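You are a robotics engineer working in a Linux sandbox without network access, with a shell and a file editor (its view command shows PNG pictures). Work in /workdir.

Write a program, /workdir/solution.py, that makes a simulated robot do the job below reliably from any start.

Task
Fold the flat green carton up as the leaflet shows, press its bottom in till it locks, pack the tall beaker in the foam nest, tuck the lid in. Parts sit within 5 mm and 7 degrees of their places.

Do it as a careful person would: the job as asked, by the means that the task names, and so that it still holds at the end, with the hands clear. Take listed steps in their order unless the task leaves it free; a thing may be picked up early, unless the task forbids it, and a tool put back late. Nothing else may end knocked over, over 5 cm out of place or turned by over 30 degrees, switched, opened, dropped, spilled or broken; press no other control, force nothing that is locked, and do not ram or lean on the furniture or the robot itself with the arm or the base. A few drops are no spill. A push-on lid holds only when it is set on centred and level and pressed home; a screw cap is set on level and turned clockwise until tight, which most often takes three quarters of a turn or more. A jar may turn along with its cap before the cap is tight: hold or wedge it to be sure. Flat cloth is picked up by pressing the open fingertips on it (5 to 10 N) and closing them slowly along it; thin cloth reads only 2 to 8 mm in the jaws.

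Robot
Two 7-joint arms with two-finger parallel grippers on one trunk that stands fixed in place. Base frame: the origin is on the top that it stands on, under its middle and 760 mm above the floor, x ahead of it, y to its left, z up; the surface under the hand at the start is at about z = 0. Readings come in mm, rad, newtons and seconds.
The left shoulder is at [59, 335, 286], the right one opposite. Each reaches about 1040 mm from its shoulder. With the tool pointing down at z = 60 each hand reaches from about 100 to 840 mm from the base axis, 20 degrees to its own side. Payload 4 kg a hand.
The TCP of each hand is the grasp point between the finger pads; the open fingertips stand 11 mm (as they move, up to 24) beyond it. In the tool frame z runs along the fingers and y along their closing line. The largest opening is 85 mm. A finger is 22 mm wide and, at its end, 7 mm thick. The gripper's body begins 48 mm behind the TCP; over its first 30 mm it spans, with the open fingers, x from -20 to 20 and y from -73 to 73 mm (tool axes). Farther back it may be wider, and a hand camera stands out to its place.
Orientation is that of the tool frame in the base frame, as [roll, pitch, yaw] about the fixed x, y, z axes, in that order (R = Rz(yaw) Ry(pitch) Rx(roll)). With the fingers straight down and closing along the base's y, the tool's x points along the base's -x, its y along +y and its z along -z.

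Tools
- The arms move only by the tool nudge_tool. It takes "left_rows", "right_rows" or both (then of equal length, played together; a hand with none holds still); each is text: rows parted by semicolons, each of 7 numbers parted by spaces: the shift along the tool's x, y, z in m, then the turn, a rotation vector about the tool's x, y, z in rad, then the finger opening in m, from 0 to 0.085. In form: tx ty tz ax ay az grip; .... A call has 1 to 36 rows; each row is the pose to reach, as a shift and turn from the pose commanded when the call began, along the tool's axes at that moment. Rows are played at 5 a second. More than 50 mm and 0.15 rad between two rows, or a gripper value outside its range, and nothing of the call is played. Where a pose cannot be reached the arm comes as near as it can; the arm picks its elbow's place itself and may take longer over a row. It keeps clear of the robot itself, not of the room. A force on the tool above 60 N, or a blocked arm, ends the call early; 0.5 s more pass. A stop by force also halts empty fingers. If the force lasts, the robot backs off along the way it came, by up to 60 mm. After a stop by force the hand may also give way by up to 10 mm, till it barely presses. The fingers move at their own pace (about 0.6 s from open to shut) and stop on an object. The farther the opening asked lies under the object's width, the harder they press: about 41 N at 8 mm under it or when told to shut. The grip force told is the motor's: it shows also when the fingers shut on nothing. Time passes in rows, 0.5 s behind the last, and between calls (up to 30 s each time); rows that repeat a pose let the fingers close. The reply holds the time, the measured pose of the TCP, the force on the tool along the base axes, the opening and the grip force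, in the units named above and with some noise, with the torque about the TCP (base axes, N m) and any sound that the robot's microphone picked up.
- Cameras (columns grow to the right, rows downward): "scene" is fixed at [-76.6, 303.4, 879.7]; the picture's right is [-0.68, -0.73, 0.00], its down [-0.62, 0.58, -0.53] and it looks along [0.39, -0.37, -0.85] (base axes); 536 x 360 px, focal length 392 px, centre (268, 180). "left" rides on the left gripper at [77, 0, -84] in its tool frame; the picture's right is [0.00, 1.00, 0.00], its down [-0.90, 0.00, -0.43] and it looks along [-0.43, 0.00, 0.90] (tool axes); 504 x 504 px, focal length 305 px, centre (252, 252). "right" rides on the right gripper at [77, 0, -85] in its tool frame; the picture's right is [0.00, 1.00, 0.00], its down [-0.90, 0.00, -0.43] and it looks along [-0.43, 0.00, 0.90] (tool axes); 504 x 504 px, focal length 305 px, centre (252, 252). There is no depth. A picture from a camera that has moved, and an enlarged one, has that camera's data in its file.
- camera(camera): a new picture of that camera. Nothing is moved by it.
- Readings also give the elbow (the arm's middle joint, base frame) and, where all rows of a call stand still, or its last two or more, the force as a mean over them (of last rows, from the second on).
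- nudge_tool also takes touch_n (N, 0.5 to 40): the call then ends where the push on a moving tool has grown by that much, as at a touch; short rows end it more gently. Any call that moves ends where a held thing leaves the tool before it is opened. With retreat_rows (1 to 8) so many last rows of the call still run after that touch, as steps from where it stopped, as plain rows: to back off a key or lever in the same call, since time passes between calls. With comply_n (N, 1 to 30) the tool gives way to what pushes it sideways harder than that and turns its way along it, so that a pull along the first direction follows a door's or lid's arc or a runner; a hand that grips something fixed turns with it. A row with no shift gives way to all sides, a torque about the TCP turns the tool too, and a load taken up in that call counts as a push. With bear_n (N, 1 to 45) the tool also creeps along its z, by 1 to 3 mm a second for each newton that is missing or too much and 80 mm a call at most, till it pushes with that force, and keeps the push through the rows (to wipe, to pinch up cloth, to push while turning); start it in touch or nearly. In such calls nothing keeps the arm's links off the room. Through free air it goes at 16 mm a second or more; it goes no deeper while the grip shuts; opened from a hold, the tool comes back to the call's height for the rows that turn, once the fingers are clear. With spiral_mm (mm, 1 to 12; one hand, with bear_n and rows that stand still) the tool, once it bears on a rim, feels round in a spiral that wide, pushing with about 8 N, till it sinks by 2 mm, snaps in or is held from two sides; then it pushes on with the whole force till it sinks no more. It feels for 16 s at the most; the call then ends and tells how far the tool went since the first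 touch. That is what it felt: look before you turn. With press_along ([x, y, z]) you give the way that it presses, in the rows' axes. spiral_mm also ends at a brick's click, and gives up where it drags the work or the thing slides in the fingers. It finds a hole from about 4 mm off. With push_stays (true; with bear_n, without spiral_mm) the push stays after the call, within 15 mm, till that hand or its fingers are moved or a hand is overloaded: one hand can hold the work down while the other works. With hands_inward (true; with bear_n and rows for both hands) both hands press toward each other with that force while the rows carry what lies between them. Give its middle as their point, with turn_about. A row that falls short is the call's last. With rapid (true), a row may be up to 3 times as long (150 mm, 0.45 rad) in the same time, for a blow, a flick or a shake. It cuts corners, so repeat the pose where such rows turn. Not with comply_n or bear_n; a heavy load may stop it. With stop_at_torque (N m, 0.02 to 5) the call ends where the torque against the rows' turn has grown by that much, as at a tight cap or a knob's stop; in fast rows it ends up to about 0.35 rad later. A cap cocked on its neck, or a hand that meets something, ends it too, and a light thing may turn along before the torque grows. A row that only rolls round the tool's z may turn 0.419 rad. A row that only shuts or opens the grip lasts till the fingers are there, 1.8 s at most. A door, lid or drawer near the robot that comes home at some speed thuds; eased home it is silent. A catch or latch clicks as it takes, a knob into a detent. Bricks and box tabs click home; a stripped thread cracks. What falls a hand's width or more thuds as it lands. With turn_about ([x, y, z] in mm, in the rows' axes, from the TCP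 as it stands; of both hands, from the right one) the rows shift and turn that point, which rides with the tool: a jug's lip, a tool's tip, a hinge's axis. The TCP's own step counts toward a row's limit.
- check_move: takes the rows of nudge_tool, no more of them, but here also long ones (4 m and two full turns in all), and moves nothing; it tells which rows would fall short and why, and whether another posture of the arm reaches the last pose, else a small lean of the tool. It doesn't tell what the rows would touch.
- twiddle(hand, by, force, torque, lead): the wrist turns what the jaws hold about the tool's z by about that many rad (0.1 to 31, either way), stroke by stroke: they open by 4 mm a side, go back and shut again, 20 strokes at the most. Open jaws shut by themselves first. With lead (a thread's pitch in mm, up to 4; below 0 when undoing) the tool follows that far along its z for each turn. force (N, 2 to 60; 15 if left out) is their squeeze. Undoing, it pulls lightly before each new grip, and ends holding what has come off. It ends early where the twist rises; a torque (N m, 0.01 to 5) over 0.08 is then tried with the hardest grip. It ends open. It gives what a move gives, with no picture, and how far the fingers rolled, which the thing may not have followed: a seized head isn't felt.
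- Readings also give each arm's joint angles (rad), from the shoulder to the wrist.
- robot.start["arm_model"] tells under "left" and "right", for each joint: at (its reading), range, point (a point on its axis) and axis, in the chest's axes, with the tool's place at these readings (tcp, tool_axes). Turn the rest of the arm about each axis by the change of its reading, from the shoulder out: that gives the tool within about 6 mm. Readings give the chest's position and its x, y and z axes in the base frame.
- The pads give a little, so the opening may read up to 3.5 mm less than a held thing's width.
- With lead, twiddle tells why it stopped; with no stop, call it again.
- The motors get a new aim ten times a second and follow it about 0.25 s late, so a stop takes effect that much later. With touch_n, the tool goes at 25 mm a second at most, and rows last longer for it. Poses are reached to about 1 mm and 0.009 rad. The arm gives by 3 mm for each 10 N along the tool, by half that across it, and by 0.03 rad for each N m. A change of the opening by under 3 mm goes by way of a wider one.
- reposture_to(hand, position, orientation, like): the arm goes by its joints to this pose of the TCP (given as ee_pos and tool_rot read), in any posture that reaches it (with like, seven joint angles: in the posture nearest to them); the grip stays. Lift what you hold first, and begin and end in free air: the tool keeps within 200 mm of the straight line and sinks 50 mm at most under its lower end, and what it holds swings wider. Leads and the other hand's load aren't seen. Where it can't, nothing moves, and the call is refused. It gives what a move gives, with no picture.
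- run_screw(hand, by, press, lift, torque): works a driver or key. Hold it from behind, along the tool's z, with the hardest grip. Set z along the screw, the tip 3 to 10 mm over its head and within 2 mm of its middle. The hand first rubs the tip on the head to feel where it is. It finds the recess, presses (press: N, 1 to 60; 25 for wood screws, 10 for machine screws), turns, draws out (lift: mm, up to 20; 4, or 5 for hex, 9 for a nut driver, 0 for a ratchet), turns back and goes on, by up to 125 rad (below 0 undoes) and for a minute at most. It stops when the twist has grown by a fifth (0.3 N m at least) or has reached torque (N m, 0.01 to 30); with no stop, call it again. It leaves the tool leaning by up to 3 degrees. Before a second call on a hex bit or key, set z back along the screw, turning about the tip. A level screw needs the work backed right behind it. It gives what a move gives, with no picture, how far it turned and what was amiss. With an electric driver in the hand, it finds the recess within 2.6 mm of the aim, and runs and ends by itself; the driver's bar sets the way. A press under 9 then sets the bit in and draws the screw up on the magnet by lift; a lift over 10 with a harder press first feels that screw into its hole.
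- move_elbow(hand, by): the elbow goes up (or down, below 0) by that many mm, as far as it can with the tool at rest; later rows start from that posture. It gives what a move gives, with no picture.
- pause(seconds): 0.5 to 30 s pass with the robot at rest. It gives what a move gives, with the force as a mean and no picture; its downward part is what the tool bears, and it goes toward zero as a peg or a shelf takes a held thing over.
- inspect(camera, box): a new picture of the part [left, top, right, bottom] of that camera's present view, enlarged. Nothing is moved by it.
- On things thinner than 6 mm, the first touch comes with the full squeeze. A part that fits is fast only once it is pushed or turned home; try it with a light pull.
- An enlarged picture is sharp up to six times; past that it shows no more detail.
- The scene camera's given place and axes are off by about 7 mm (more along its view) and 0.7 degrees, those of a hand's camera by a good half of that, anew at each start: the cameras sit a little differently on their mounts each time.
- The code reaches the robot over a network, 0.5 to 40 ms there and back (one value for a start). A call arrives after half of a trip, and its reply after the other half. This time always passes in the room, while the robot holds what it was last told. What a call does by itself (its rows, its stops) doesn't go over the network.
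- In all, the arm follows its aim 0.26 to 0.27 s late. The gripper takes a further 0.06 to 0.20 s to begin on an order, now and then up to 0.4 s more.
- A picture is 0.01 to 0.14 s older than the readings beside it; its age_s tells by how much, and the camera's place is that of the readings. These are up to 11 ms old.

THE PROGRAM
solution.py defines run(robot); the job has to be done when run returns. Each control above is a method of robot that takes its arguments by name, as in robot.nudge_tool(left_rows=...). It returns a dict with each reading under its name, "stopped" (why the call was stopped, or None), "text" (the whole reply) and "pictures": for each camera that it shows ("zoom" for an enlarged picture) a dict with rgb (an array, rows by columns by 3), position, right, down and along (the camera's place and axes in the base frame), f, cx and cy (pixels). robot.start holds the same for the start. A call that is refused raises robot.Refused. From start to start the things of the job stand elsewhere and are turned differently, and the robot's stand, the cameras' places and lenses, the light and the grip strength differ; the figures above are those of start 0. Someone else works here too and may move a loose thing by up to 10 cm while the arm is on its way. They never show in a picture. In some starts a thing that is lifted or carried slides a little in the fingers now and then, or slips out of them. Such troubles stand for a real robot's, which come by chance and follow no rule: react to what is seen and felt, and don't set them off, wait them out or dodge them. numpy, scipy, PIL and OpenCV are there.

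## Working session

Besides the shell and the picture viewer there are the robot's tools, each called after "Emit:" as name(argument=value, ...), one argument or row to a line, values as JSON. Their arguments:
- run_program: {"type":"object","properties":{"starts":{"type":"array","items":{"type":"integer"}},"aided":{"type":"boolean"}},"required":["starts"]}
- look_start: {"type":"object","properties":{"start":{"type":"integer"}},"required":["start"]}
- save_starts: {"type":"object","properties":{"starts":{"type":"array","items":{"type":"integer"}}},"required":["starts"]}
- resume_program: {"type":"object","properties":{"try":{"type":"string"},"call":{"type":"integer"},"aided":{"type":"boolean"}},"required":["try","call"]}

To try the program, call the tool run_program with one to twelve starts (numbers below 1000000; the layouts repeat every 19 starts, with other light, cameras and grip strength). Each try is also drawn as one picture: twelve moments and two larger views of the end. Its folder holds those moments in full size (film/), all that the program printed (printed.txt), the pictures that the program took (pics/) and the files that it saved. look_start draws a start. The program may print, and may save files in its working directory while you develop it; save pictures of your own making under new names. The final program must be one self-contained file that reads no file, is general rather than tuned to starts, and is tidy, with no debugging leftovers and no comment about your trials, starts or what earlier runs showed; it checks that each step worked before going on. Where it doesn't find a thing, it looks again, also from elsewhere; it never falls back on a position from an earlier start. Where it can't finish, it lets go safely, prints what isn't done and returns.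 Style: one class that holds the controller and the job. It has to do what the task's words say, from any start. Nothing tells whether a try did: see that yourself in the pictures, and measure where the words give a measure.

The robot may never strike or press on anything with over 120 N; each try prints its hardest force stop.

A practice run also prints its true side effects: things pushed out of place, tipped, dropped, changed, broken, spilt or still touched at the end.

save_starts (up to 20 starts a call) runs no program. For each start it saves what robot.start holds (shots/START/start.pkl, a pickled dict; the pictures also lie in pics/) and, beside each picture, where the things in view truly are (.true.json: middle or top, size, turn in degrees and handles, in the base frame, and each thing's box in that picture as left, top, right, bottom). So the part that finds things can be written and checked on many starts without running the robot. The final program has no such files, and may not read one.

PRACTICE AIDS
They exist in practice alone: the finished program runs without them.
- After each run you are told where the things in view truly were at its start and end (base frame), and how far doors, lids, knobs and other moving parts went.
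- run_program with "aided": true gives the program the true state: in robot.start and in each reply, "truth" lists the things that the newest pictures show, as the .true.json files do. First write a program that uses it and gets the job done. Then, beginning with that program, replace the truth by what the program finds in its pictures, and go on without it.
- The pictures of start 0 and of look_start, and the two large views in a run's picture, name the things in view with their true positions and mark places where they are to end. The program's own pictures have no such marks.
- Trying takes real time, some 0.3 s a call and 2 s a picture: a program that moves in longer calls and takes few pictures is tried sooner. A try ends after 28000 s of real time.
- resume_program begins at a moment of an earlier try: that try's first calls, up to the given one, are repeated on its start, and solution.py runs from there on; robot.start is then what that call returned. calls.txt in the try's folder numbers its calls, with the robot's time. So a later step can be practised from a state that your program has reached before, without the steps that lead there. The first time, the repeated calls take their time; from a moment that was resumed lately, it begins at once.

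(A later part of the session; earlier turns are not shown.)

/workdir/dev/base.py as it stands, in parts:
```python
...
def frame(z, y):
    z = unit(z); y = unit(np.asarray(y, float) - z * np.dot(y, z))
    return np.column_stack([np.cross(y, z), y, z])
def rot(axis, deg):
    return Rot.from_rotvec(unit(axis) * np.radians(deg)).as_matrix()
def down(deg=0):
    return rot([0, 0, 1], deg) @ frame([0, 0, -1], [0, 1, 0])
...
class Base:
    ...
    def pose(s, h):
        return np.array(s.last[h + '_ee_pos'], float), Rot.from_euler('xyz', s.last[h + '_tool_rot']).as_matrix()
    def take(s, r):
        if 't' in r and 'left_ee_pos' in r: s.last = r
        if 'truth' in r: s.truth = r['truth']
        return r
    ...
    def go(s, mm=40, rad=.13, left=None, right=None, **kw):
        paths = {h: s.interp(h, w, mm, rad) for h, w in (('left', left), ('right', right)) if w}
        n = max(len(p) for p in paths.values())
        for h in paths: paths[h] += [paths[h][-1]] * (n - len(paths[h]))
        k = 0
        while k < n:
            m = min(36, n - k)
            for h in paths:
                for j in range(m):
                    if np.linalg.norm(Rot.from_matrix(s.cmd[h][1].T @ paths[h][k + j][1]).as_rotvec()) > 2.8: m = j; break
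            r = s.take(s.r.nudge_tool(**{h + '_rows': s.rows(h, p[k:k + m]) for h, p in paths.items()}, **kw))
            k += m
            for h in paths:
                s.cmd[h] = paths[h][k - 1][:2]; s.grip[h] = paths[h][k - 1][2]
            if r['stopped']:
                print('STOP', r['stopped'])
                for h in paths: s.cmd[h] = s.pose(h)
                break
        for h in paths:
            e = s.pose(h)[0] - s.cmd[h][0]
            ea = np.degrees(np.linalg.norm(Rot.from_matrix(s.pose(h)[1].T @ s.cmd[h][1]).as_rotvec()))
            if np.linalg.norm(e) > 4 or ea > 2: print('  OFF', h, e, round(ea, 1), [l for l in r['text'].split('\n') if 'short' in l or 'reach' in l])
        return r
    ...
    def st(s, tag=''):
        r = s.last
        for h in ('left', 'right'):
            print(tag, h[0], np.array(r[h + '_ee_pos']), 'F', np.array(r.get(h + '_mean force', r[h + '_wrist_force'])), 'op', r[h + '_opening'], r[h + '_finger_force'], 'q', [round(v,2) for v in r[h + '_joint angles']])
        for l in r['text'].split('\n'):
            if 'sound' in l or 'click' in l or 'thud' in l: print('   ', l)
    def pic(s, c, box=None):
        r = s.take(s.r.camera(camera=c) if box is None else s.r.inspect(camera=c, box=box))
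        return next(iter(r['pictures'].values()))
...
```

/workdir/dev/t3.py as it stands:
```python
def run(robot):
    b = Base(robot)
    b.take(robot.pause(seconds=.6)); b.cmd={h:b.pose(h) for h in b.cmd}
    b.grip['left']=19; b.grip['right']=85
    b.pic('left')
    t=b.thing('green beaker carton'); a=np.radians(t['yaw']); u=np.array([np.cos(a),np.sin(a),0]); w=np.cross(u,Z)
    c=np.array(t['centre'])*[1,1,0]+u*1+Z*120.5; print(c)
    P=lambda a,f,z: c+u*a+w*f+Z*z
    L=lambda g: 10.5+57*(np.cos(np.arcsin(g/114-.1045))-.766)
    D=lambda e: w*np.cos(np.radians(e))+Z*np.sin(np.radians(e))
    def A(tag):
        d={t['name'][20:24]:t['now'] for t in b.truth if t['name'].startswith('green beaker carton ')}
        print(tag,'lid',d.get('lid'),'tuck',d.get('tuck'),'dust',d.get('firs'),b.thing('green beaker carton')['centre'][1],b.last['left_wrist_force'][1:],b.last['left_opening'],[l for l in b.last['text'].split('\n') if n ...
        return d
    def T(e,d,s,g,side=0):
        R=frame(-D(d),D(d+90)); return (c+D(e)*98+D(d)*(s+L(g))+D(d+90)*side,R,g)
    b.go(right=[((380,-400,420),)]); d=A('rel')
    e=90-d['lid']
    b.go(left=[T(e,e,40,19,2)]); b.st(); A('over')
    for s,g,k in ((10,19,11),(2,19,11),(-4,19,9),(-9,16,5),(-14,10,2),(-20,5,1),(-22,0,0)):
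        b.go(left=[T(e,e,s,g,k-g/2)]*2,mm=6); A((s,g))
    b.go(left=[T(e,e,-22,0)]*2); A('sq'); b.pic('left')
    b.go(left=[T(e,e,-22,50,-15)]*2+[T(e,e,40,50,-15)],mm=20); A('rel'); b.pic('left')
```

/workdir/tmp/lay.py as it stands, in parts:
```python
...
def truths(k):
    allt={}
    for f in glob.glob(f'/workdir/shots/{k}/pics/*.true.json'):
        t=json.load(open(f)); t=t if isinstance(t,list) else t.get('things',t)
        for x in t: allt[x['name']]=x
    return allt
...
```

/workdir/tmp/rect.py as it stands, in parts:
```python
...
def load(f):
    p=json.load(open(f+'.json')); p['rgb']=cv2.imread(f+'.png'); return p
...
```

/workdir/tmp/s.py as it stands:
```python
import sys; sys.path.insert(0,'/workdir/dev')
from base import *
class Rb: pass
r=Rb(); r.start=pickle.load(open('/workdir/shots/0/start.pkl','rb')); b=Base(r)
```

Emit:
resume_program(
  try="026_start0",
  call=122,
  aided=true,
)

```text
start 0: the program ran to its end; ended at 202 s after 15 calls; force stops 0; side effects: none; picture: runs/027_start0/film.png
truly, at the start (base frame, mm): green beaker carton middle [248.0, 69.0, 0.0], turned 44.0 degrees; foam nest middle [198.0, -94.0, 32.0], turned -68.0 degrees; tall beaker middle [344.0, -71.0, 54.0], turned -138.0 degrees; tuck flap middle [557.0, 163.0, 235.0], turned to 63.0 degrees (shut 90.0, open 0.0); front wall middle [561.0, 163.0, 178.0], turned to 89.9 degrees (shut 0.0, open 90.0); lid middle [610.0, 163.0, 242.0], turned to 87.2 degrees (shut 90.0, open -15.0); other side wall middle [611.0, 217.0, 180.0], turned to 89.9 degrees (shut 0.0, open 90.0); tuck flap middle [563.0, 167.0, 111.0], turned to 58.0 degrees (shut 90.0, open 0.0); notched bottom flap middle [591.0, 163.0, 122.0], turned to 89.9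 degrees (shut 90.0, open 0.0); tuck flap middle [570.0, 285.0, 133.0], turned to 86.0 degrees (shut 90.0, open 0.0); second dust flap middle [613.0, 81.0, 242.0], turned to 80.0 degrees (shut 90.0, open 0.0); other side wall middle [616.0, 101.0, 179.0], turned to 89.9 degrees (shut 0.0, open 90.0); first dust flap middle [614.0, -106.0, 242.0], turned to 80.0 degrees (shut 90.0, open 0.0); tuck flap middle [572.0, -71.0, 270.0], turned to 78.0 degrees (shut 90.0, open 0.0); tuck flap middle [570.0, 46.0, 267.0], turned to 87.0 degrees (shut 90.0, open 0.0); lid middle [617.0, 167.0, 120.0], turned to 90.1 degrees (shut 90.0, open -15.0)
truly, at the end (base frame, mm): green beaker carton middle [302.0, 71.0, 60.0], turned -180.0 degrees; foam nest middle [300.0, 122.0, 28.0], turned 1.0 degrees; tall beaker middle [298.0, 121.0, 61.0], turned -75.0 degrees; green beaker carton tuck flap middle [302.0, 51.0, 222.0], turned to 52.1 degrees (shut 90.0, open 0.0); green beaker carton lid middle [302.0, 58.0, 167.0], turned to -15.2 degrees (shut 90.0, open 0.0); green beaker carton first dust flap middle [244.0, 124.0, 139.0], turned to -4.9 degrees (shut 90.0, open 0.0); green beaker carton second dust flap middle [359.0, 124.0, 139.0], turned to -9.6 degrees (shut 90.0, open 0.0); green beaker carton other side wall middle [355.0, 121.0, 59.0], turned to 89.0 degrees (shut 90.0, open 4.0); green beaker carton side wall middle [246.0, 121.0, 59.0], turned to 89.0 degrees (shut 90.0, open 4.0); green beaker carton front wall middle [300.0, 171.0, 58.0], turned to 89.0 degrees (shut 90.0, open 4.0); green beaker carton bottom tongue flap middle [302.0, 98.0, 1.0], turned to 89.6 degrees (shut 90.0, open 0.0); front wall middle [566.0, 46.0, 178.0], turned to 89.9 degrees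 (shut 0.0, open 90.0); green beaker carton second hooked bottom flap middle [336.0, 105.0, 2.0], turned to 89.8 degrees (shut 90.0, open 0.0); front wall middle [568.0, -71.0, 178.0], turned to 90.0 degrees (shut 0.0, open 90.0); beaker board middle [282.0, -132.0, 4.0], turned -89.0 degrees; tuck flap middle [557.0, 163.0, 235.0], turned to 63.0 degrees (shut 90.0, open 0.0)
truly, parts that move: tuck flap turns from 90 (shut) to 0 (open) degrees: 63 at the start, 63 to 63 on the way, 63 at the end; front wall turns from 0 (shut) to 90 (open) degrees: 89.9 at the start, 89.9 to 89.9 on the way, 89.9 at the end; lid turns from 90 (shut) to -15 (open) degrees: 87.2 at the start, 87.2 to 87.2 on the way, 87.2 at the end; other side wall turns from 0 (shut) to 90 (open) degrees: 89.9 at the start, 89.9 to 89.9 on the way, 89.9 at the end; tuck flap turns from 90 (shut) to 0 (open) degrees: 58 at the start, 58 to 58 on the way, 58 at the end; notched bottom flap turns from 90 (shut) to 0 (open) degrees: 89.9 at the start, 89.9 to 89.9 on the way, 89.9 at the end; tuck flap turns from 90 (shut) to 0 (open) degrees: 86 at the start, 86 to 86 on the way, 86 at the end; second dust flap turns from 90 (shut) to 0 (open) degrees: 80 at the start, 80 to 80 on the way, 80 at the end
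[301.   71.  120.5]
rel lid -31.4 tuck 52.4 dust 89.8 71.0 [-0.5, 1.3] 18.9 []
 l [300.6 -17.7 259.4] F [-0.9  0.  -0.2] op 18.9 0.1 q [0.77, 0.79, -0.76, 1.17, 0.57, 1.91, -1.48]
 r [ 378.8 -400.8  420.3] F [-0.1 -0.1 -0.1] op 85.7 0.1 q [-1.21, 0.65, -1.94, 1.44, -2.51, -1.9, -0.58]
over lid -31.4 tuck 52.4 dust -4.9 71.0 [0.0, -0.2] 18.9 []
(10, 19) lid -31.4 tuck 52.4 dust 89.8 71.0 [0.4, 1.1] 18.9 []
(2, 19) lid -26.1 tuck 52.4 dust 89.8 71.0 [-0.2, -0.8] 18.9 []
(-4, 19) lid -21.3 tuck 52.4 dust 89.8 71.0 [-0.7, 1.8] 19.2 []
  OFF left [-0.5 -2.2  5.2] 0.5 []
(-9, 16) lid -20.5 tuck 52.4 dust 89.8 71.0 [-3.4, 9.8] 16.4 []
(-14, 10) lid -17.9 tuck 52.4 dust 89.8 71.0 [-0.1, -0.1] 10.0 []
(-20, 5) lid -19.5 tuck 52.3 dust 89.8 71.0 [1.0, -0.7] 4.7 []
(-22, 0) lid -22.3 tuck 52.3 dust 89.8 71.0 [0.1, -0.2] 0.0 []
sq lid -22.3 tuck 52.3 dust 89.8 71.0 [0.6, -0.2] 0.0 []
rel lid -15.2 tuck 52.1 dust -4.9 71.0 [0.6, 0.0] 49.5 []
```

```bash
cd /workdir; tail -3 runs/025_start0/calls.txt; python3 - <<'EOF'
s=open('dev/t3.py').read()
i=s.index("    b.go(right=[((380,-400")
s=s[:i].replace("b.grip['left']=19","b.grip['left']=42").replace("b.grip['right']=85","b.grip['right']=50").replace("d.get('firs')","[t['now'] for t in b.truth if 'carton first dust' in t['name']]")+'''    print(t); A('0')
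    R=frame(-Z,-w)
    def K(e,r=75): return (c+D(e)*r+Z*24.5-w*7,R,0)
    b.go(left=[(b.cmd['left'][0]+Z*50,None,0),K(60),K(40),K(25)])
    for e in (16,12,10,8,5,2,0,-1):
        r=b.go(left=[K(e)]*2,mm=4); A(e)
        if b.last['left_wrist_force'][2]>8: break
    b.pic('right')
    b.go(left=[K(0),(b.cmd['left'][0]+Z*60,)]); A('rel'); b.pic('right')
    b.go(left=[((450,270,250),down(180)),((450,270,40),)])
    for g in (0,15,30,50,70,85):
        b.go(left=[((450,270,32),None,g)]*4)
        b.go(left=[((450,270,5),)],mm=1.5,touch_n=3); b.take(robot.pause(seconds=.6)); print(g,b.last['left_ee_pos'],b.last['left_mean force'],round(L(g),1))
    b.go(left=[((450,270,200),)]); b.pic('right'); A('end')
'''
open('dev/t3.py','w').write(s)
s=open('dev/base.py').read().replace("print('STOP', r['stopped'])\n","print('STOP', r['stopped'][:70])\n")
open('dev/base.py','w').write(s)
EOF
cat dev/base.py dev/t3.py > solution.py
```

```text
147 227.7 s nudge_tool
148 228.7 s nudge_tool
149 228.7 s camera
```

Emit:
resume_program(
  try="025_start0",
  call=149,
  aided=true,
)

```text
start 0: the program ran to its end; ended at 256 s after 28 calls; force stops 8, the hardest at 92 N; side effects: none; picture: runs/028_start0/film.png
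truly, at the start (base frame, mm): green beaker carton middle [248.0, 69.0, 0.0], turned 44.0 degrees; foam nest middle [198.0, -94.0, 32.0], turned -68.0 degrees; tall beaker middle [344.0, -71.0, 54.0], turned -138.0 degrees; tuck flap middle [557.0, 163.0, 235.0], turned to 63.0 degrees (shut 90.0, open 0.0); front wall middle [561.0, 163.0, 178.0], turned to 89.9 degrees (shut 0.0, open 90.0); lid middle [610.0, 163.0, 242.0], turned to 87.2 degrees (shut 90.0, open -15.0); other side wall middle [611.0, 217.0, 180.0], turned to 89.9 degrees (shut 0.0, open 90.0); tuck flap middle [563.0, 167.0, 111.0], turned to 58.0 degrees (shut 90.0, open 0.0); notched bottom flap middle [591.0, 163.0, 122.0], turned to 89.9 degrees (shut 90.0, open 0.0); tuck flap middle [570.0, 285.0, 133.0], turned to 86.0 degrees (shut 90.0, open 0.0); second dust flap middle [613.0, 81.0, 242.0], turned to 80.0 degrees (shut 90.0, open 0.0); other side wall middle [616.0, 101.0, 179.0], turned to 89.9 degrees (shut 0.0, open 90.0); first dust flap middle [614.0, -106.0, 242.0], turned to 80.0 degrees (shut 90.0, open 0.0); tuck flap middle [572.0, -71.0, 270.0], turned to 78.0 degrees (shut 90.0, open 0.0); tuck flap middle [570.0, 46.0, 267.0], turned to 87.0 degrees (shut 90.0, open 0.0); lid middle [617.0, 167.0, 120.0], turned to 90.1 degrees (shut 90.0, open -15.0)
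truly, at the end (base frame, mm): green beaker carton middle [451.0, 300.0, 60.0], turned -179.0 degrees; foam nest middle [449.0, 349.0, 27.0], turned 1.0 degrees; tall beaker middle [451.0, 348.0, 61.0], turned -82.0 degrees; green beaker carton tuck flap middle [452.0, 258.0, 207.0], turned to 103.3 degrees (shut 90.0, open 0.0); green beaker carton lid middle [451.0, 274.0, 162.0], turned to -30.8 degrees (shut 90.0, open 0.0); green beaker carton second dust flap middle [490.0, 353.0, 132.0], turned to 49.9 degrees (shut 90.0, open 0.0); tuck flap middle [557.0, 163.0, 235.0], turned to 63.0 degrees (shut 90.0, open 0.0); front wall middle [561.0, 163.0, 178.0], turned to 89.9 degrees (shut 0.0, open 90.0); green beaker carton side wall middle [396.0, 348.0, 59.0], turned to 91.0 degrees (shut 90.0, open 4.0); green beaker carton other side wall middle [505.0, 350.0, 59.0], turned to 91.0 degrees (shut 90.0, open 4.0); tuck flap middle [563.0, 167.0, 111.0], turned to 58.0 degrees (shut 90.0, open 0.0); lid middle [620.0, 283.0, 131.0], turned to 76.5 degrees (shut 90.0, open -15.0); front wall middle [569.0, 285.0, 58.0], turned to 90.0 degrees (shut 0.0, open 90.0); tuck flap middle [568.0, 401.0, 141.0], turned to 87.0 degrees (shut 90.0, open 0.0); green beaker carton front wall middle [450.0, 399.0, 58.0], turned to 91.0 degrees (shut 90.0, open 4.0); lid middle [610.0, 163.0, 242.0], turned to 87.2 degrees (shut 90.0, open -15.0)
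truly, parts that move: tuck flap turns from 90 (shut) to 0 (open) degrees: 63 at the start, 63 to 63 on the way, 63 at the end; front wall turns from 0 (shut) to 90 (open) degrees: 89.9 at the start, 89.9 to 89.9 on the way, 89.9 at the end; lid turns from 90 (shut) to -15 (open) degrees: 87.2 at the start, 87.2 to 87.2 on the way, 87.2 at the end; other side wall turns from 0 (shut) to 90 (open) degrees: 89.9 at the start, 89.9 to 89.9 on the way, 89.9 at the end; tuck flap turns from 90 (shut) to 0 (open) degrees: 58 at the start, 58 to 58 on the way, 58 at the end; notched bottom flap turns from 90 (shut) to 0 (open) degrees: 89.9 at the start, 89.9 to 89.9 on the way, 89.9 at the end; tuck flap turns from 90 (shut) to 0 (open) degrees: 86 at the start, 86 to 86 on the way, 86 at the end; second dust flap turns from 90 (shut) to 0 (open) degrees: 80 at the start, 80 to 80 on the way, 80 at the end
[305.  104.  120.5]
{'name': 'green beaker carton', 'centre': [306.0, 104.0, 60.0], 'size': [107.0, 120.0, 1.0], 'yaw': 180.0, 'tilt': 90, 'foot_top_z': [0.0, 120.0]}
0 lid 40.2 tuck 95.4 dust [50.6] 104.0 [1.1, 0.5] 41.9 []
  OFF left [ 3.3 -9.2 18.9] 3.1 []
  OFF left [ 4.8 -9.9 16.3] 3.6 []
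16 lid 17.5 tuck 172.0 dust [50.2] 140.0 [-10.3, 35.2] 14.0 []
STOP stopped in row 3 (left hand): the force on the tool passed its limit a
rel lid 2.2 tuck 172.0 dust [50.0] 153.0 [-0.3, -0.9] 0.7 ['stops so far: 1, the hardest at 65 N', 'stopped in row 3 (left hand): the force on the tool passed its limit at 65 N (the readings are from after the stop); the commanded pose is now the measured one']
STOP stopped in row 9 (left hand): the force on the tool passed its limit a
STOP stopped in row 3 (left hand): the force on the tool passed its limit a
STOP stopped in row 2 (left hand): the force on the tool changed by as much
0 [454.5, 270.2, 169.5] [-0.54, 0.2, -0.11] 23.5
STOP stopped in row 3 (left hand): the force on the tool passed its limit a
STOP stopped in row 3 (left hand): the force on the tool changed by as much
15 [459.8, 265.5, 169.4] [0.6, -0.25, 1.43] 23.8
STOP stopped in row 3 (left hand): the force on the tool passed its limit a
STOP stopped in row 3 (left hand): the force on the tool changed by as much
30 [462.4, 255.0, 167.9] [-0.05, 0.02, 0.77] 23.1
STOP stopped in row 3 (left hand): the force on the tool passed its limit a
STOP stopped in row 4 (left hand): the force on the tool changed by as much
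50 [466.4, 248.6, 158.8] [-0.02, 0.36, 0.22] 20.6
STOP stopped in row 3 (left hand): the force on the tool passed its limit a
STOP stopped in row 3 (left hand): the force on the tool changed by as much
70 [466.7, 248.2, 144.3] [-0.04, -1.06, 1.56] 15.9
STOP stopped in row 3 (left hand): the force on the tool passed its limit a
STOP stopped in row 2 (left hand): the force on the tool changed by as much
85 [469.0, 252.4, 130.7] [-0.92, -0.43, 2.49] 10.6
  OFF left [-4.   0.8 -0.5] 0.7 []
end lid -30.8 tuck 103.3 dust [49.5] 300.0 [-0.2, -0.1] 85.2 ['stops so far: 8, the hardest at 92 N']
```

```bash
cd /workdir; python3 - <<'EOF'
s=open('dev/t3.py').read()
s=s.replace("b.go(left=[(b.cmd['left'][0]+Z*50,None,0),K(60),K(40),K(25)])","b.go(left=[(b.cmd['left'][0]+Z*40+w*40,),(c+Z*150+w*110,),(c+Z*150+w*20,R,0),K(60),K(40),K(25)],mm=25)")
s=s.replace("b.go(left=[((450,270,250),down(180)),((450,270,40),)])","b.go(left=[((450,290,250),down(180)),((450,290,50),)],mm=25)").replace("450,270","450,290")
open('dev/t3.py','w').write(s)
EOF
cat dev/base.py dev/t3.py > solution.py
```

```text
(no output)
```

Emit:
resume_program(
  try="025_start0",
  call=149,
  aided=true,
)

```text
start 0: the program ran to its end; ended at 276 s after 35 calls; force stops 0; side effects: none; picture: runs/029_start0/film.png
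truly, at the start (base frame, mm): green beaker carton middle [248.0, 69.0, 0.0], turned 44.0 degrees; foam nest middle [198.0, -94.0, 32.0], turned -68.0 degrees; tall beaker middle [344.0, -71.0, 54.0], turned -138.0 degrees; tuck flap middle [557.0, 163.0, 235.0], turned to 63.0 degrees (shut 90.0, open 0.0); front wall middle [561.0, 163.0, 178.0], turned to 89.9 degrees (shut 0.0, open 90.0); lid middle [610.0, 163.0, 242.0], turned to 87.2 degrees (shut 90.0, open -15.0); other side wall middle [611.0, 217.0, 180.0], turned to 89.9 degrees (shut 0.0, open 90.0); tuck flap middle [563.0, 167.0, 111.0], turned to 58.0 degrees (shut 90.0, open 0.0); notched bottom flap middle [591.0, 163.0, 122.0], turned to 89.9 degrees (shut 90.0, open 0.0); tuck flap middle [570.0, 285.0, 133.0], turned to 86.0 degrees (shut 90.0, open 0.0); second dust flap middle [613.0, 81.0, 242.0], turned to 80.0 degrees (shut 90.0, open 0.0); other side wall middle [616.0, 101.0, 179.0], turned to 89.9 degrees (shut 0.0, open 90.0); first dust flap middle [614.0, -106.0, 242.0], turned to 80.0 degrees (shut 90.0, open 0.0); tuck flap middle [572.0, -71.0, 270.0], turned to 78.0 degrees (shut 90.0, open 0.0); tuck flap middle [570.0, 46.0, 267.0], turned to 87.0 degrees (shut 90.0, open 0.0); lid middle [617.0, 167.0, 120.0], turned to 90.1 degrees (shut 90.0, open -15.0)
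truly, at the end (base frame, mm): green beaker carton middle [306.0, 104.0, 60.0], turned 180.0 degrees; green beaker carton lid middle [306.0, 153.0, 120.0], turned to 89.6 degrees (shut 90.0, open 0.0); green beaker carton first dust flap middle [271.0, 157.0, 119.0], turned to 89.5 degrees (shut 90.0, open 0.0); green beaker carton second dust flap middle [340.0, 156.0, 119.0], turned to 89.5 degrees (shut 90.0, open 0.0); green beaker carton side wall middle [251.0, 153.0, 59.0], turned to 89.4 degrees (shut 90.0, open 4.0); green beaker carton other side wall middle [360.0, 153.0, 59.0], turned to 89.4 degrees (shut 90.0, open 4.0); green beaker carton bottom tongue flap middle [306.0, 130.0, 1.0], turned to 89.6 degrees (shut 90.0, open 0.0); tuck flap middle [557.0, 163.0, 235.0], turned to 63.0 degrees (shut 90.0, open 0.0); front wall middle [561.0, 163.0, 178.0], turned to 89.9 degrees (shut 0.0, open 90.0); tuck flap middle [568.0, 401.0, 141.0], turned to 87.0 degrees (shut 90.0, open 0.0); green beaker carton tuck flap middle [306.0, 201.0, 111.0], turned to 93.1 degrees (shut 90.0, open 0.0); green beaker carton second hooked bottom flap middle [341.0, 137.0, 2.0], turned to 89.8 degrees (shut 90.0, open 0.0); other side wall middle [611.0, 217.0, 180.0], turned to 89.9 degrees (shut 0.0, open 90.0); lid middle [620.0, 283.0, 131.0], turned to 76.5 degrees (shut 90.0, open -15.0); front wall middle [569.0, 285.0, 58.0], turned to 90.0 degrees (shut 0.0, open 90.0); tuck flap middle [563.0, 167.0, 111.0], turned to 58.0 degrees (shut 90.0, open 0.0)
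truly, parts that move: tuck flap turns from 90 (shut) to 0 (open) degrees: 63 at the start, 63 to 63 on the way, 63 at the end; front wall turns from 0 (shut) to 90 (open) degrees: 89.9 at the start, 89.9 to 90 on the way, 90 at the end; lid turns from 90 (shut) to -15 (open) degrees: 87.2 at the start, 87.2 to 87.2 on the way, 87.2 at the end; other side wall turns from 0 (shut) to 90 (open) degrees: 89.9 at the start, 89.9 to 89.9 on the way, 89.9 at the end; tuck flap turns from 90 (shut) to 0 (open) degrees: 58 at the start, 58 to 58 on the way, 58 at the end; notched bottom flap turns from 90 (shut) to 0 (open) degrees: 89.9 at the start, 89.9 to 89.9 on the way, 89.9 at the end; tuck flap turns from 90 (shut) to 0 (open) degrees: 86 at the start, 86 to 86 on the way, 86 at the end; second dust flap turns from 90 (shut) to 0 (open) degrees: 80 at the start, 80 to 80 on the way, 80 at the end
[305.  104.  120.5]
{'name': 'green beaker carton', 'centre': [306.0, 104.0, 60.0], 'size': [107.0, 120.0, 1.0], 'yaw': 180.0, 'tilt': 90, 'foot_top_z': [0.0, 120.0]}
0 lid 40.2 tuck 95.4 dust [50.6] 104.0 [0.1, -0.6] 42.0 []
16 lid 72.8 tuck 94.4 dust [79.9] 104.0 [0.2, 0.2] 0.0 []
12 lid 77.6 tuck 94.4 dust [82.8] 104.0 [-0.5, 0.3] 0.0 []
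10 lid 79.8 tuck 94.3 dust [84.1] 104.0 [-0.5, -0.2] 0.0 []
8 lid 81.0 tuck 94.2 dust [84.7] 104.0 [-1.1, 1.4] 0.0 []
5 lid 84.3 tuck 94.3 dust [86.6] 104.0 [0.0, -0.7] 0.0 []
2 lid 85.3 tuck 93.9 dust [87.2] 104.0 [0.9, 2.4] 0.0 []
0 lid 88.7 tuck 93.1 dust [89.1] 104.0 [1.0, 1.7] 0.0 []
-1 lid 89.6 tuck 93.1 dust [89.6] 104.0 [-0.4, 2.4] 0.0 []
rel lid 89.6 tuck 93.1 dust [89.5] 104.0 [-0.1, 0.0] 0.0 []
STOP stopped in row 7 (left hand): the force on the tool changed by as much
0 [450.1, 290.1, 23.9] [-0.14, -0.07, 0.18] 23.5
STOP stopped in row 8 (left hand): the force on the tool changed by as much
15 [450.5, 290.1, 24.7] [0.16, 0.13, 0.92] 23.8
STOP stopped in row 7 (left hand): the force on the tool changed by as much
30 [450.4, 290.4, 24.5] [0.36, -0.51, -0.02] 23.1
STOP stopped in row 7 (left hand): the force on the tool changed by as much
50 [449.5, 289.4, 26.6] [-0.19, 0.03, 1.26] 20.6
STOP stopped in row 10 (left hand): the force on the tool changed by as muc
70 [450.5, 289.7, 21.9] [0.0, -0.31, 1.35] 15.9
STOP stopped in row 13 (left hand): the force on the tool changed by as muc
85 [448.4, 290.5, 16.8] [-0.03, -0.19, 1.3] 10.6
end lid 89.6 tuck 93.1 dust [89.5] 104.0 [-0.6, -0.1] 84.8 []
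```

```bash
cd /workdir; python3 tmp/lay.py >/dev/null; python3 - <<'EOF'
exec(open('/workdir/tmp/lay.py').read().split("if __name__")[0])
for k in range(19):
    T=truths(k); s=pickle.load(open(f'shots/{k}/start.pkl','rb'))
    f=lambda n:(np.array(T[n]['centre'],int).tolist(),T[n].get('yaw'),T[n].get('tilt')) if n in T else None
    print(k,f('green beaker carton'),f('foam nest'),f('tall beaker'),f('beaker board'),np.round(s['left_ee_pos']),np.round(s['right_ee_pos']))
m=s['arm_model']['left']; print(m['range'])
print(set(n for k in range(19) for n in truths(k)))
EOF
```

```text
0 ([248, 69, 0], 44.0, 0) ([198, -94, 32], -68.0, 0) ([344, -71, 54], -138.0, 0) None [506. 198. 244.] [ 497. -219.  261.]
1 ([335, 315, 0], -149.0, 0) ([159, 25, 32], -32.0, 0) ([333, -46, 54], 85.0, 0) None [471. 581. 298.] [376.   1. 236.]
2 ([291, 129, 0], 38.0, 0) ([257, -135, 32], 76.0, 0) ([418, -169, 54], -132.0, 0) None [435. 149. 271.] [ 432. -159.  285.]
3 ([271, 124, 0], 34.0, 0) ([241, -90, 32], -18.0, 0) ([478, -95, 50], 85.0, 41) None [404. 220. 294.] [ 436. -146.  342.]
4 ([346, 154, 0], -166.0, 0) ([189, -110, 32], 139.0, 0) ([320, -261, 29], 2.0, 89) None [417. 195. 329.] [ 440. -133.  280.]
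5 ([228, 299, 0], -160.0, 0) ([166, -10, 31], 175.0, 8) ([323, 46, 54], -111.0, 0) None [432. 573. 323.] [375.  34. 321.]
6 ([350, 368, 0], -94.0, 0) ([226, 38, 32], -139.0, 0) ([389, 11, 54], 137.0, 0) ([317, 34, 4], -77.0, 0) [457. 488. 302.] [376.  23. 259.]
7 ([310, 337, 0], -103.0, 0) ([211, 68, 32], -96.0, 0) ([371, 66, 54], 52.0, 0) ([305, 30, 4], -98.0, 0) [410. 474. 287.] [376.  18. 251.]
8 ([366, 385, 0], 26.0, 0) ([258, 169, 32], 20.0, 0) ([439, 134, 54], -166.0, 0) None [411. 473. 268.] [374.  37. 301.]
9 ([264, 116, 0], -21.0, 0) ([228, -182, 32], 119.0, 0) ([340, -157, 54], 87.0, 0) None [441. 131. 271.] [ 495. -225.  287.]
10 ([201, 145, 0], -161.0, 0) ([212, -129, 32], -85.0, 0) ([326, -71, 54], -165.0, 0) None [416. 196. 319.] [ 431. -162.  254.]
11 ([293, 244, 0], 117.0, 0) ([184, -6, 32], 133.0, 0) ([336, 36, 54], 90.0, 0) None [380. 435. 310.] [376.   7. 310.]
12 ([367, 103, 0], 138.0, 0) None ([393, -141, 54], -90.0, 0) None [420. 186. 330.] [ 472. -269.  273.]
13 ([325, 227, 1], -68.0, 0) ([207, 3, 32], -108.0, 0) ([366, 45, 54], 104.0, 0) None [512. 423. 312.] [375. -33. 329.]
14 ([250, 344, 0], 36.0, 0) ([159, 147, 32], 5.0, 0) ([351, 91, 54], -157.0, 0) None [440. 561. 294.] [372.  59. 336.]
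15 ([378, 250, 0], 179.0, 0) ([275, -30, 32], -90.0, 0) ([372, 25, 54], 92.0, 0) None [500. 379. 279.] [376.  10. 317.]
16 None ([202, -112, 32], 101.0, 0) ([303, -68, 54], -70.0, 0) None [439. 320. 261.] [ 441. -131.  339.]
17 ([349, 408, 0], -175.0, 0) ([220, 149, 32], 174.0, 0) ([319, 87, 54], 69.0, 0) None [433. 454. 328.] [375.  26. 277.]
18 ([424, 188, 0], 6.0, 0) ([211, -56, 32], 115.0, 0) ([467, -102, 46], -108.0, 54) None [477. 260. 241.] [ 442. -129.  329.]
[[-3.05433, 3.05433], [-2.19911, 2.19911], [-3.05433, 3.05433], [0.03491, 2.53073], [-3.05433, 3.05433], [-2.04204, 2.04204], [-3.05433, 3.05433]]
{'green beaker carton front wall', 'green beaker carton second dust flap', 'foam nest', 'green beaker carton', 'beaker board', 'tuck flap', 'notched bottom flap', 'gift carton blank', 'side wall', 'other side wall', 'green beaker carton side wall', 'green beaker carton other side wall', 'boxed beaker leaflet', 'lid', 'second hooked bottom flap', 'green beaker carton first dust flap', 'white foam pad', 'tall beaker', 'front wall', 'first dust flap', 'second dust flap'}
```

View /workdir/tmp/m.png

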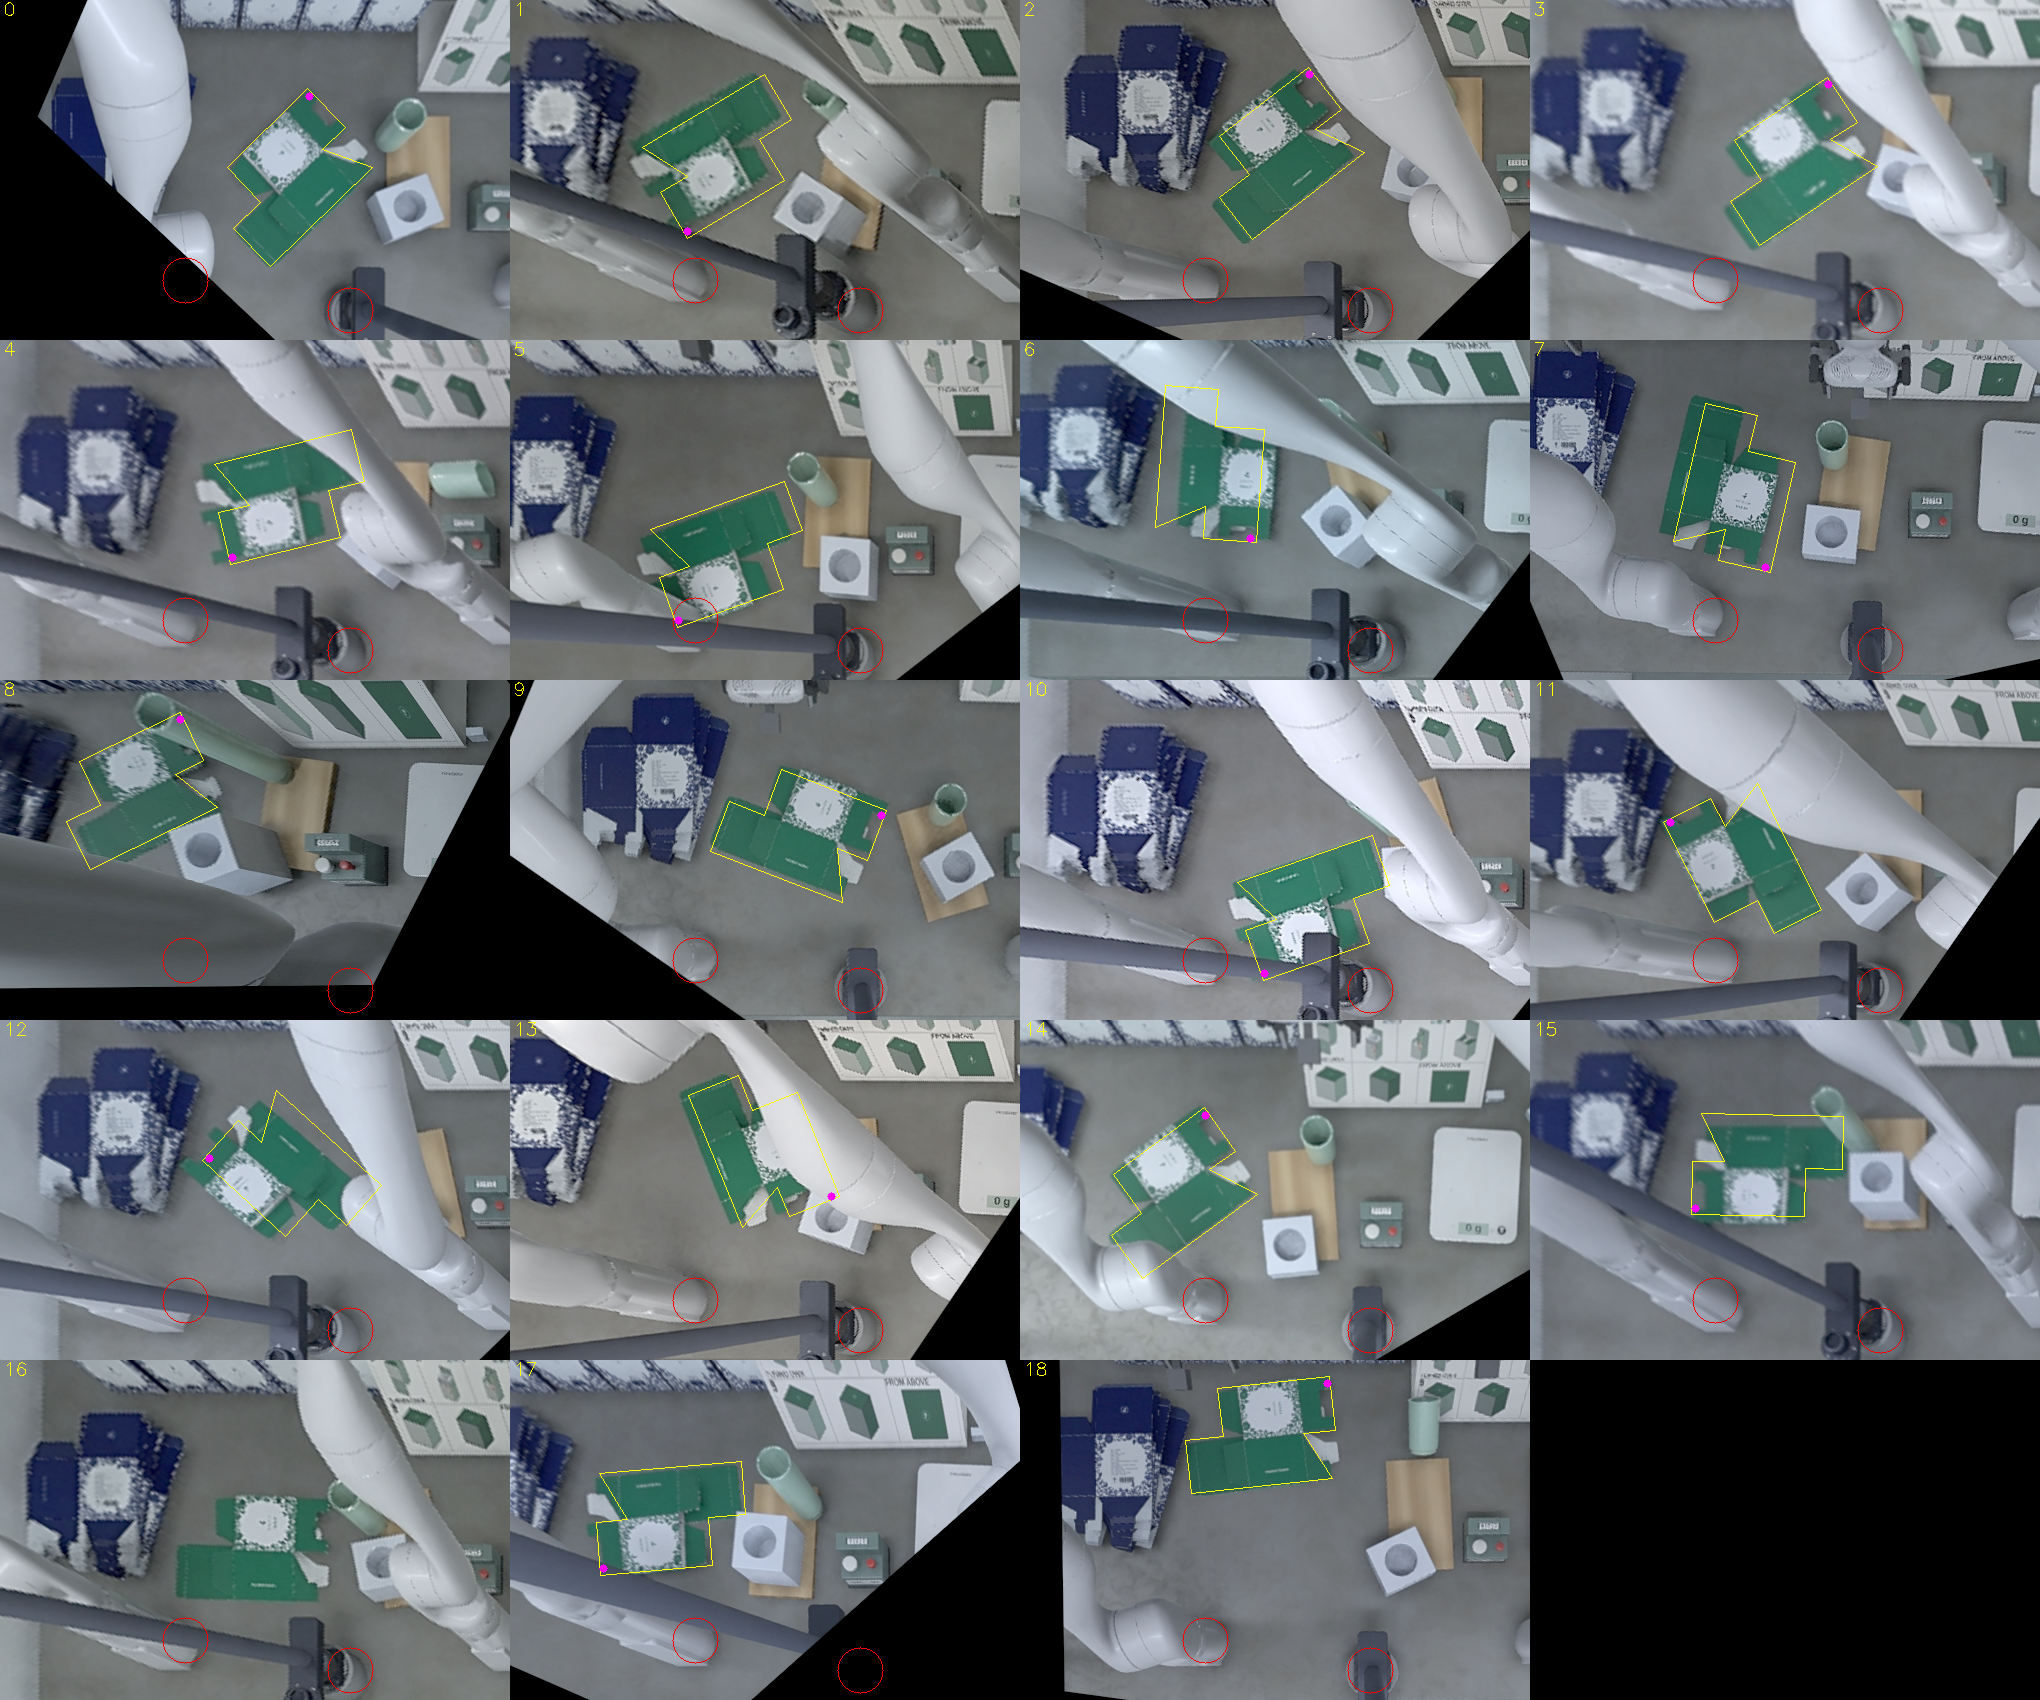

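```bash
cd /workdir
cat > dev/t4.py <<'EOF'
def run(robot):
    b = Base(robot); shots=[]
    def snap(h):
        p=b.pic(h); shots.append(dict(cam=h,pic=p,tool=b.pose(h),truth=b.truth,t=b.last['t']))
    T={'left':np.array([330,290,0.]),'right':np.array([330,-90,0.])}
    def view(h,psi,tilt,az,d):
        sg=1 if h=='left' else -1
        R=rot([-np.sin(np.radians(az)),np.cos(np.radians(az)),0],tilt)@down(sg*psi)
        return (T[h]-R[:,2]*d,R,85)
    for a in ((20,0,0,390),(75,20,0,360),(130,0,0,400),(185,20,180,340)):
        b.go(left=[view('left',*a)]+[(None,)],right=[view('right',*a)]+[(None,)],mm=49,rad=.149); b.take(robot.pause(seconds=.5))
        snap('left'); snap('right')
    b.st()
    print([(t['name'][:5],t['centre'],t['yaw'],t['tilt']) for s in shots[-3:] for t in s['truth'] if t['name'] in ('tall beaker','foam nest')])
    pickle.dump(shots,open('shots.pkl','wb'))
EOF
cat dev/base.py dev/t4.py > solution.py
```

```text
(no output)
```

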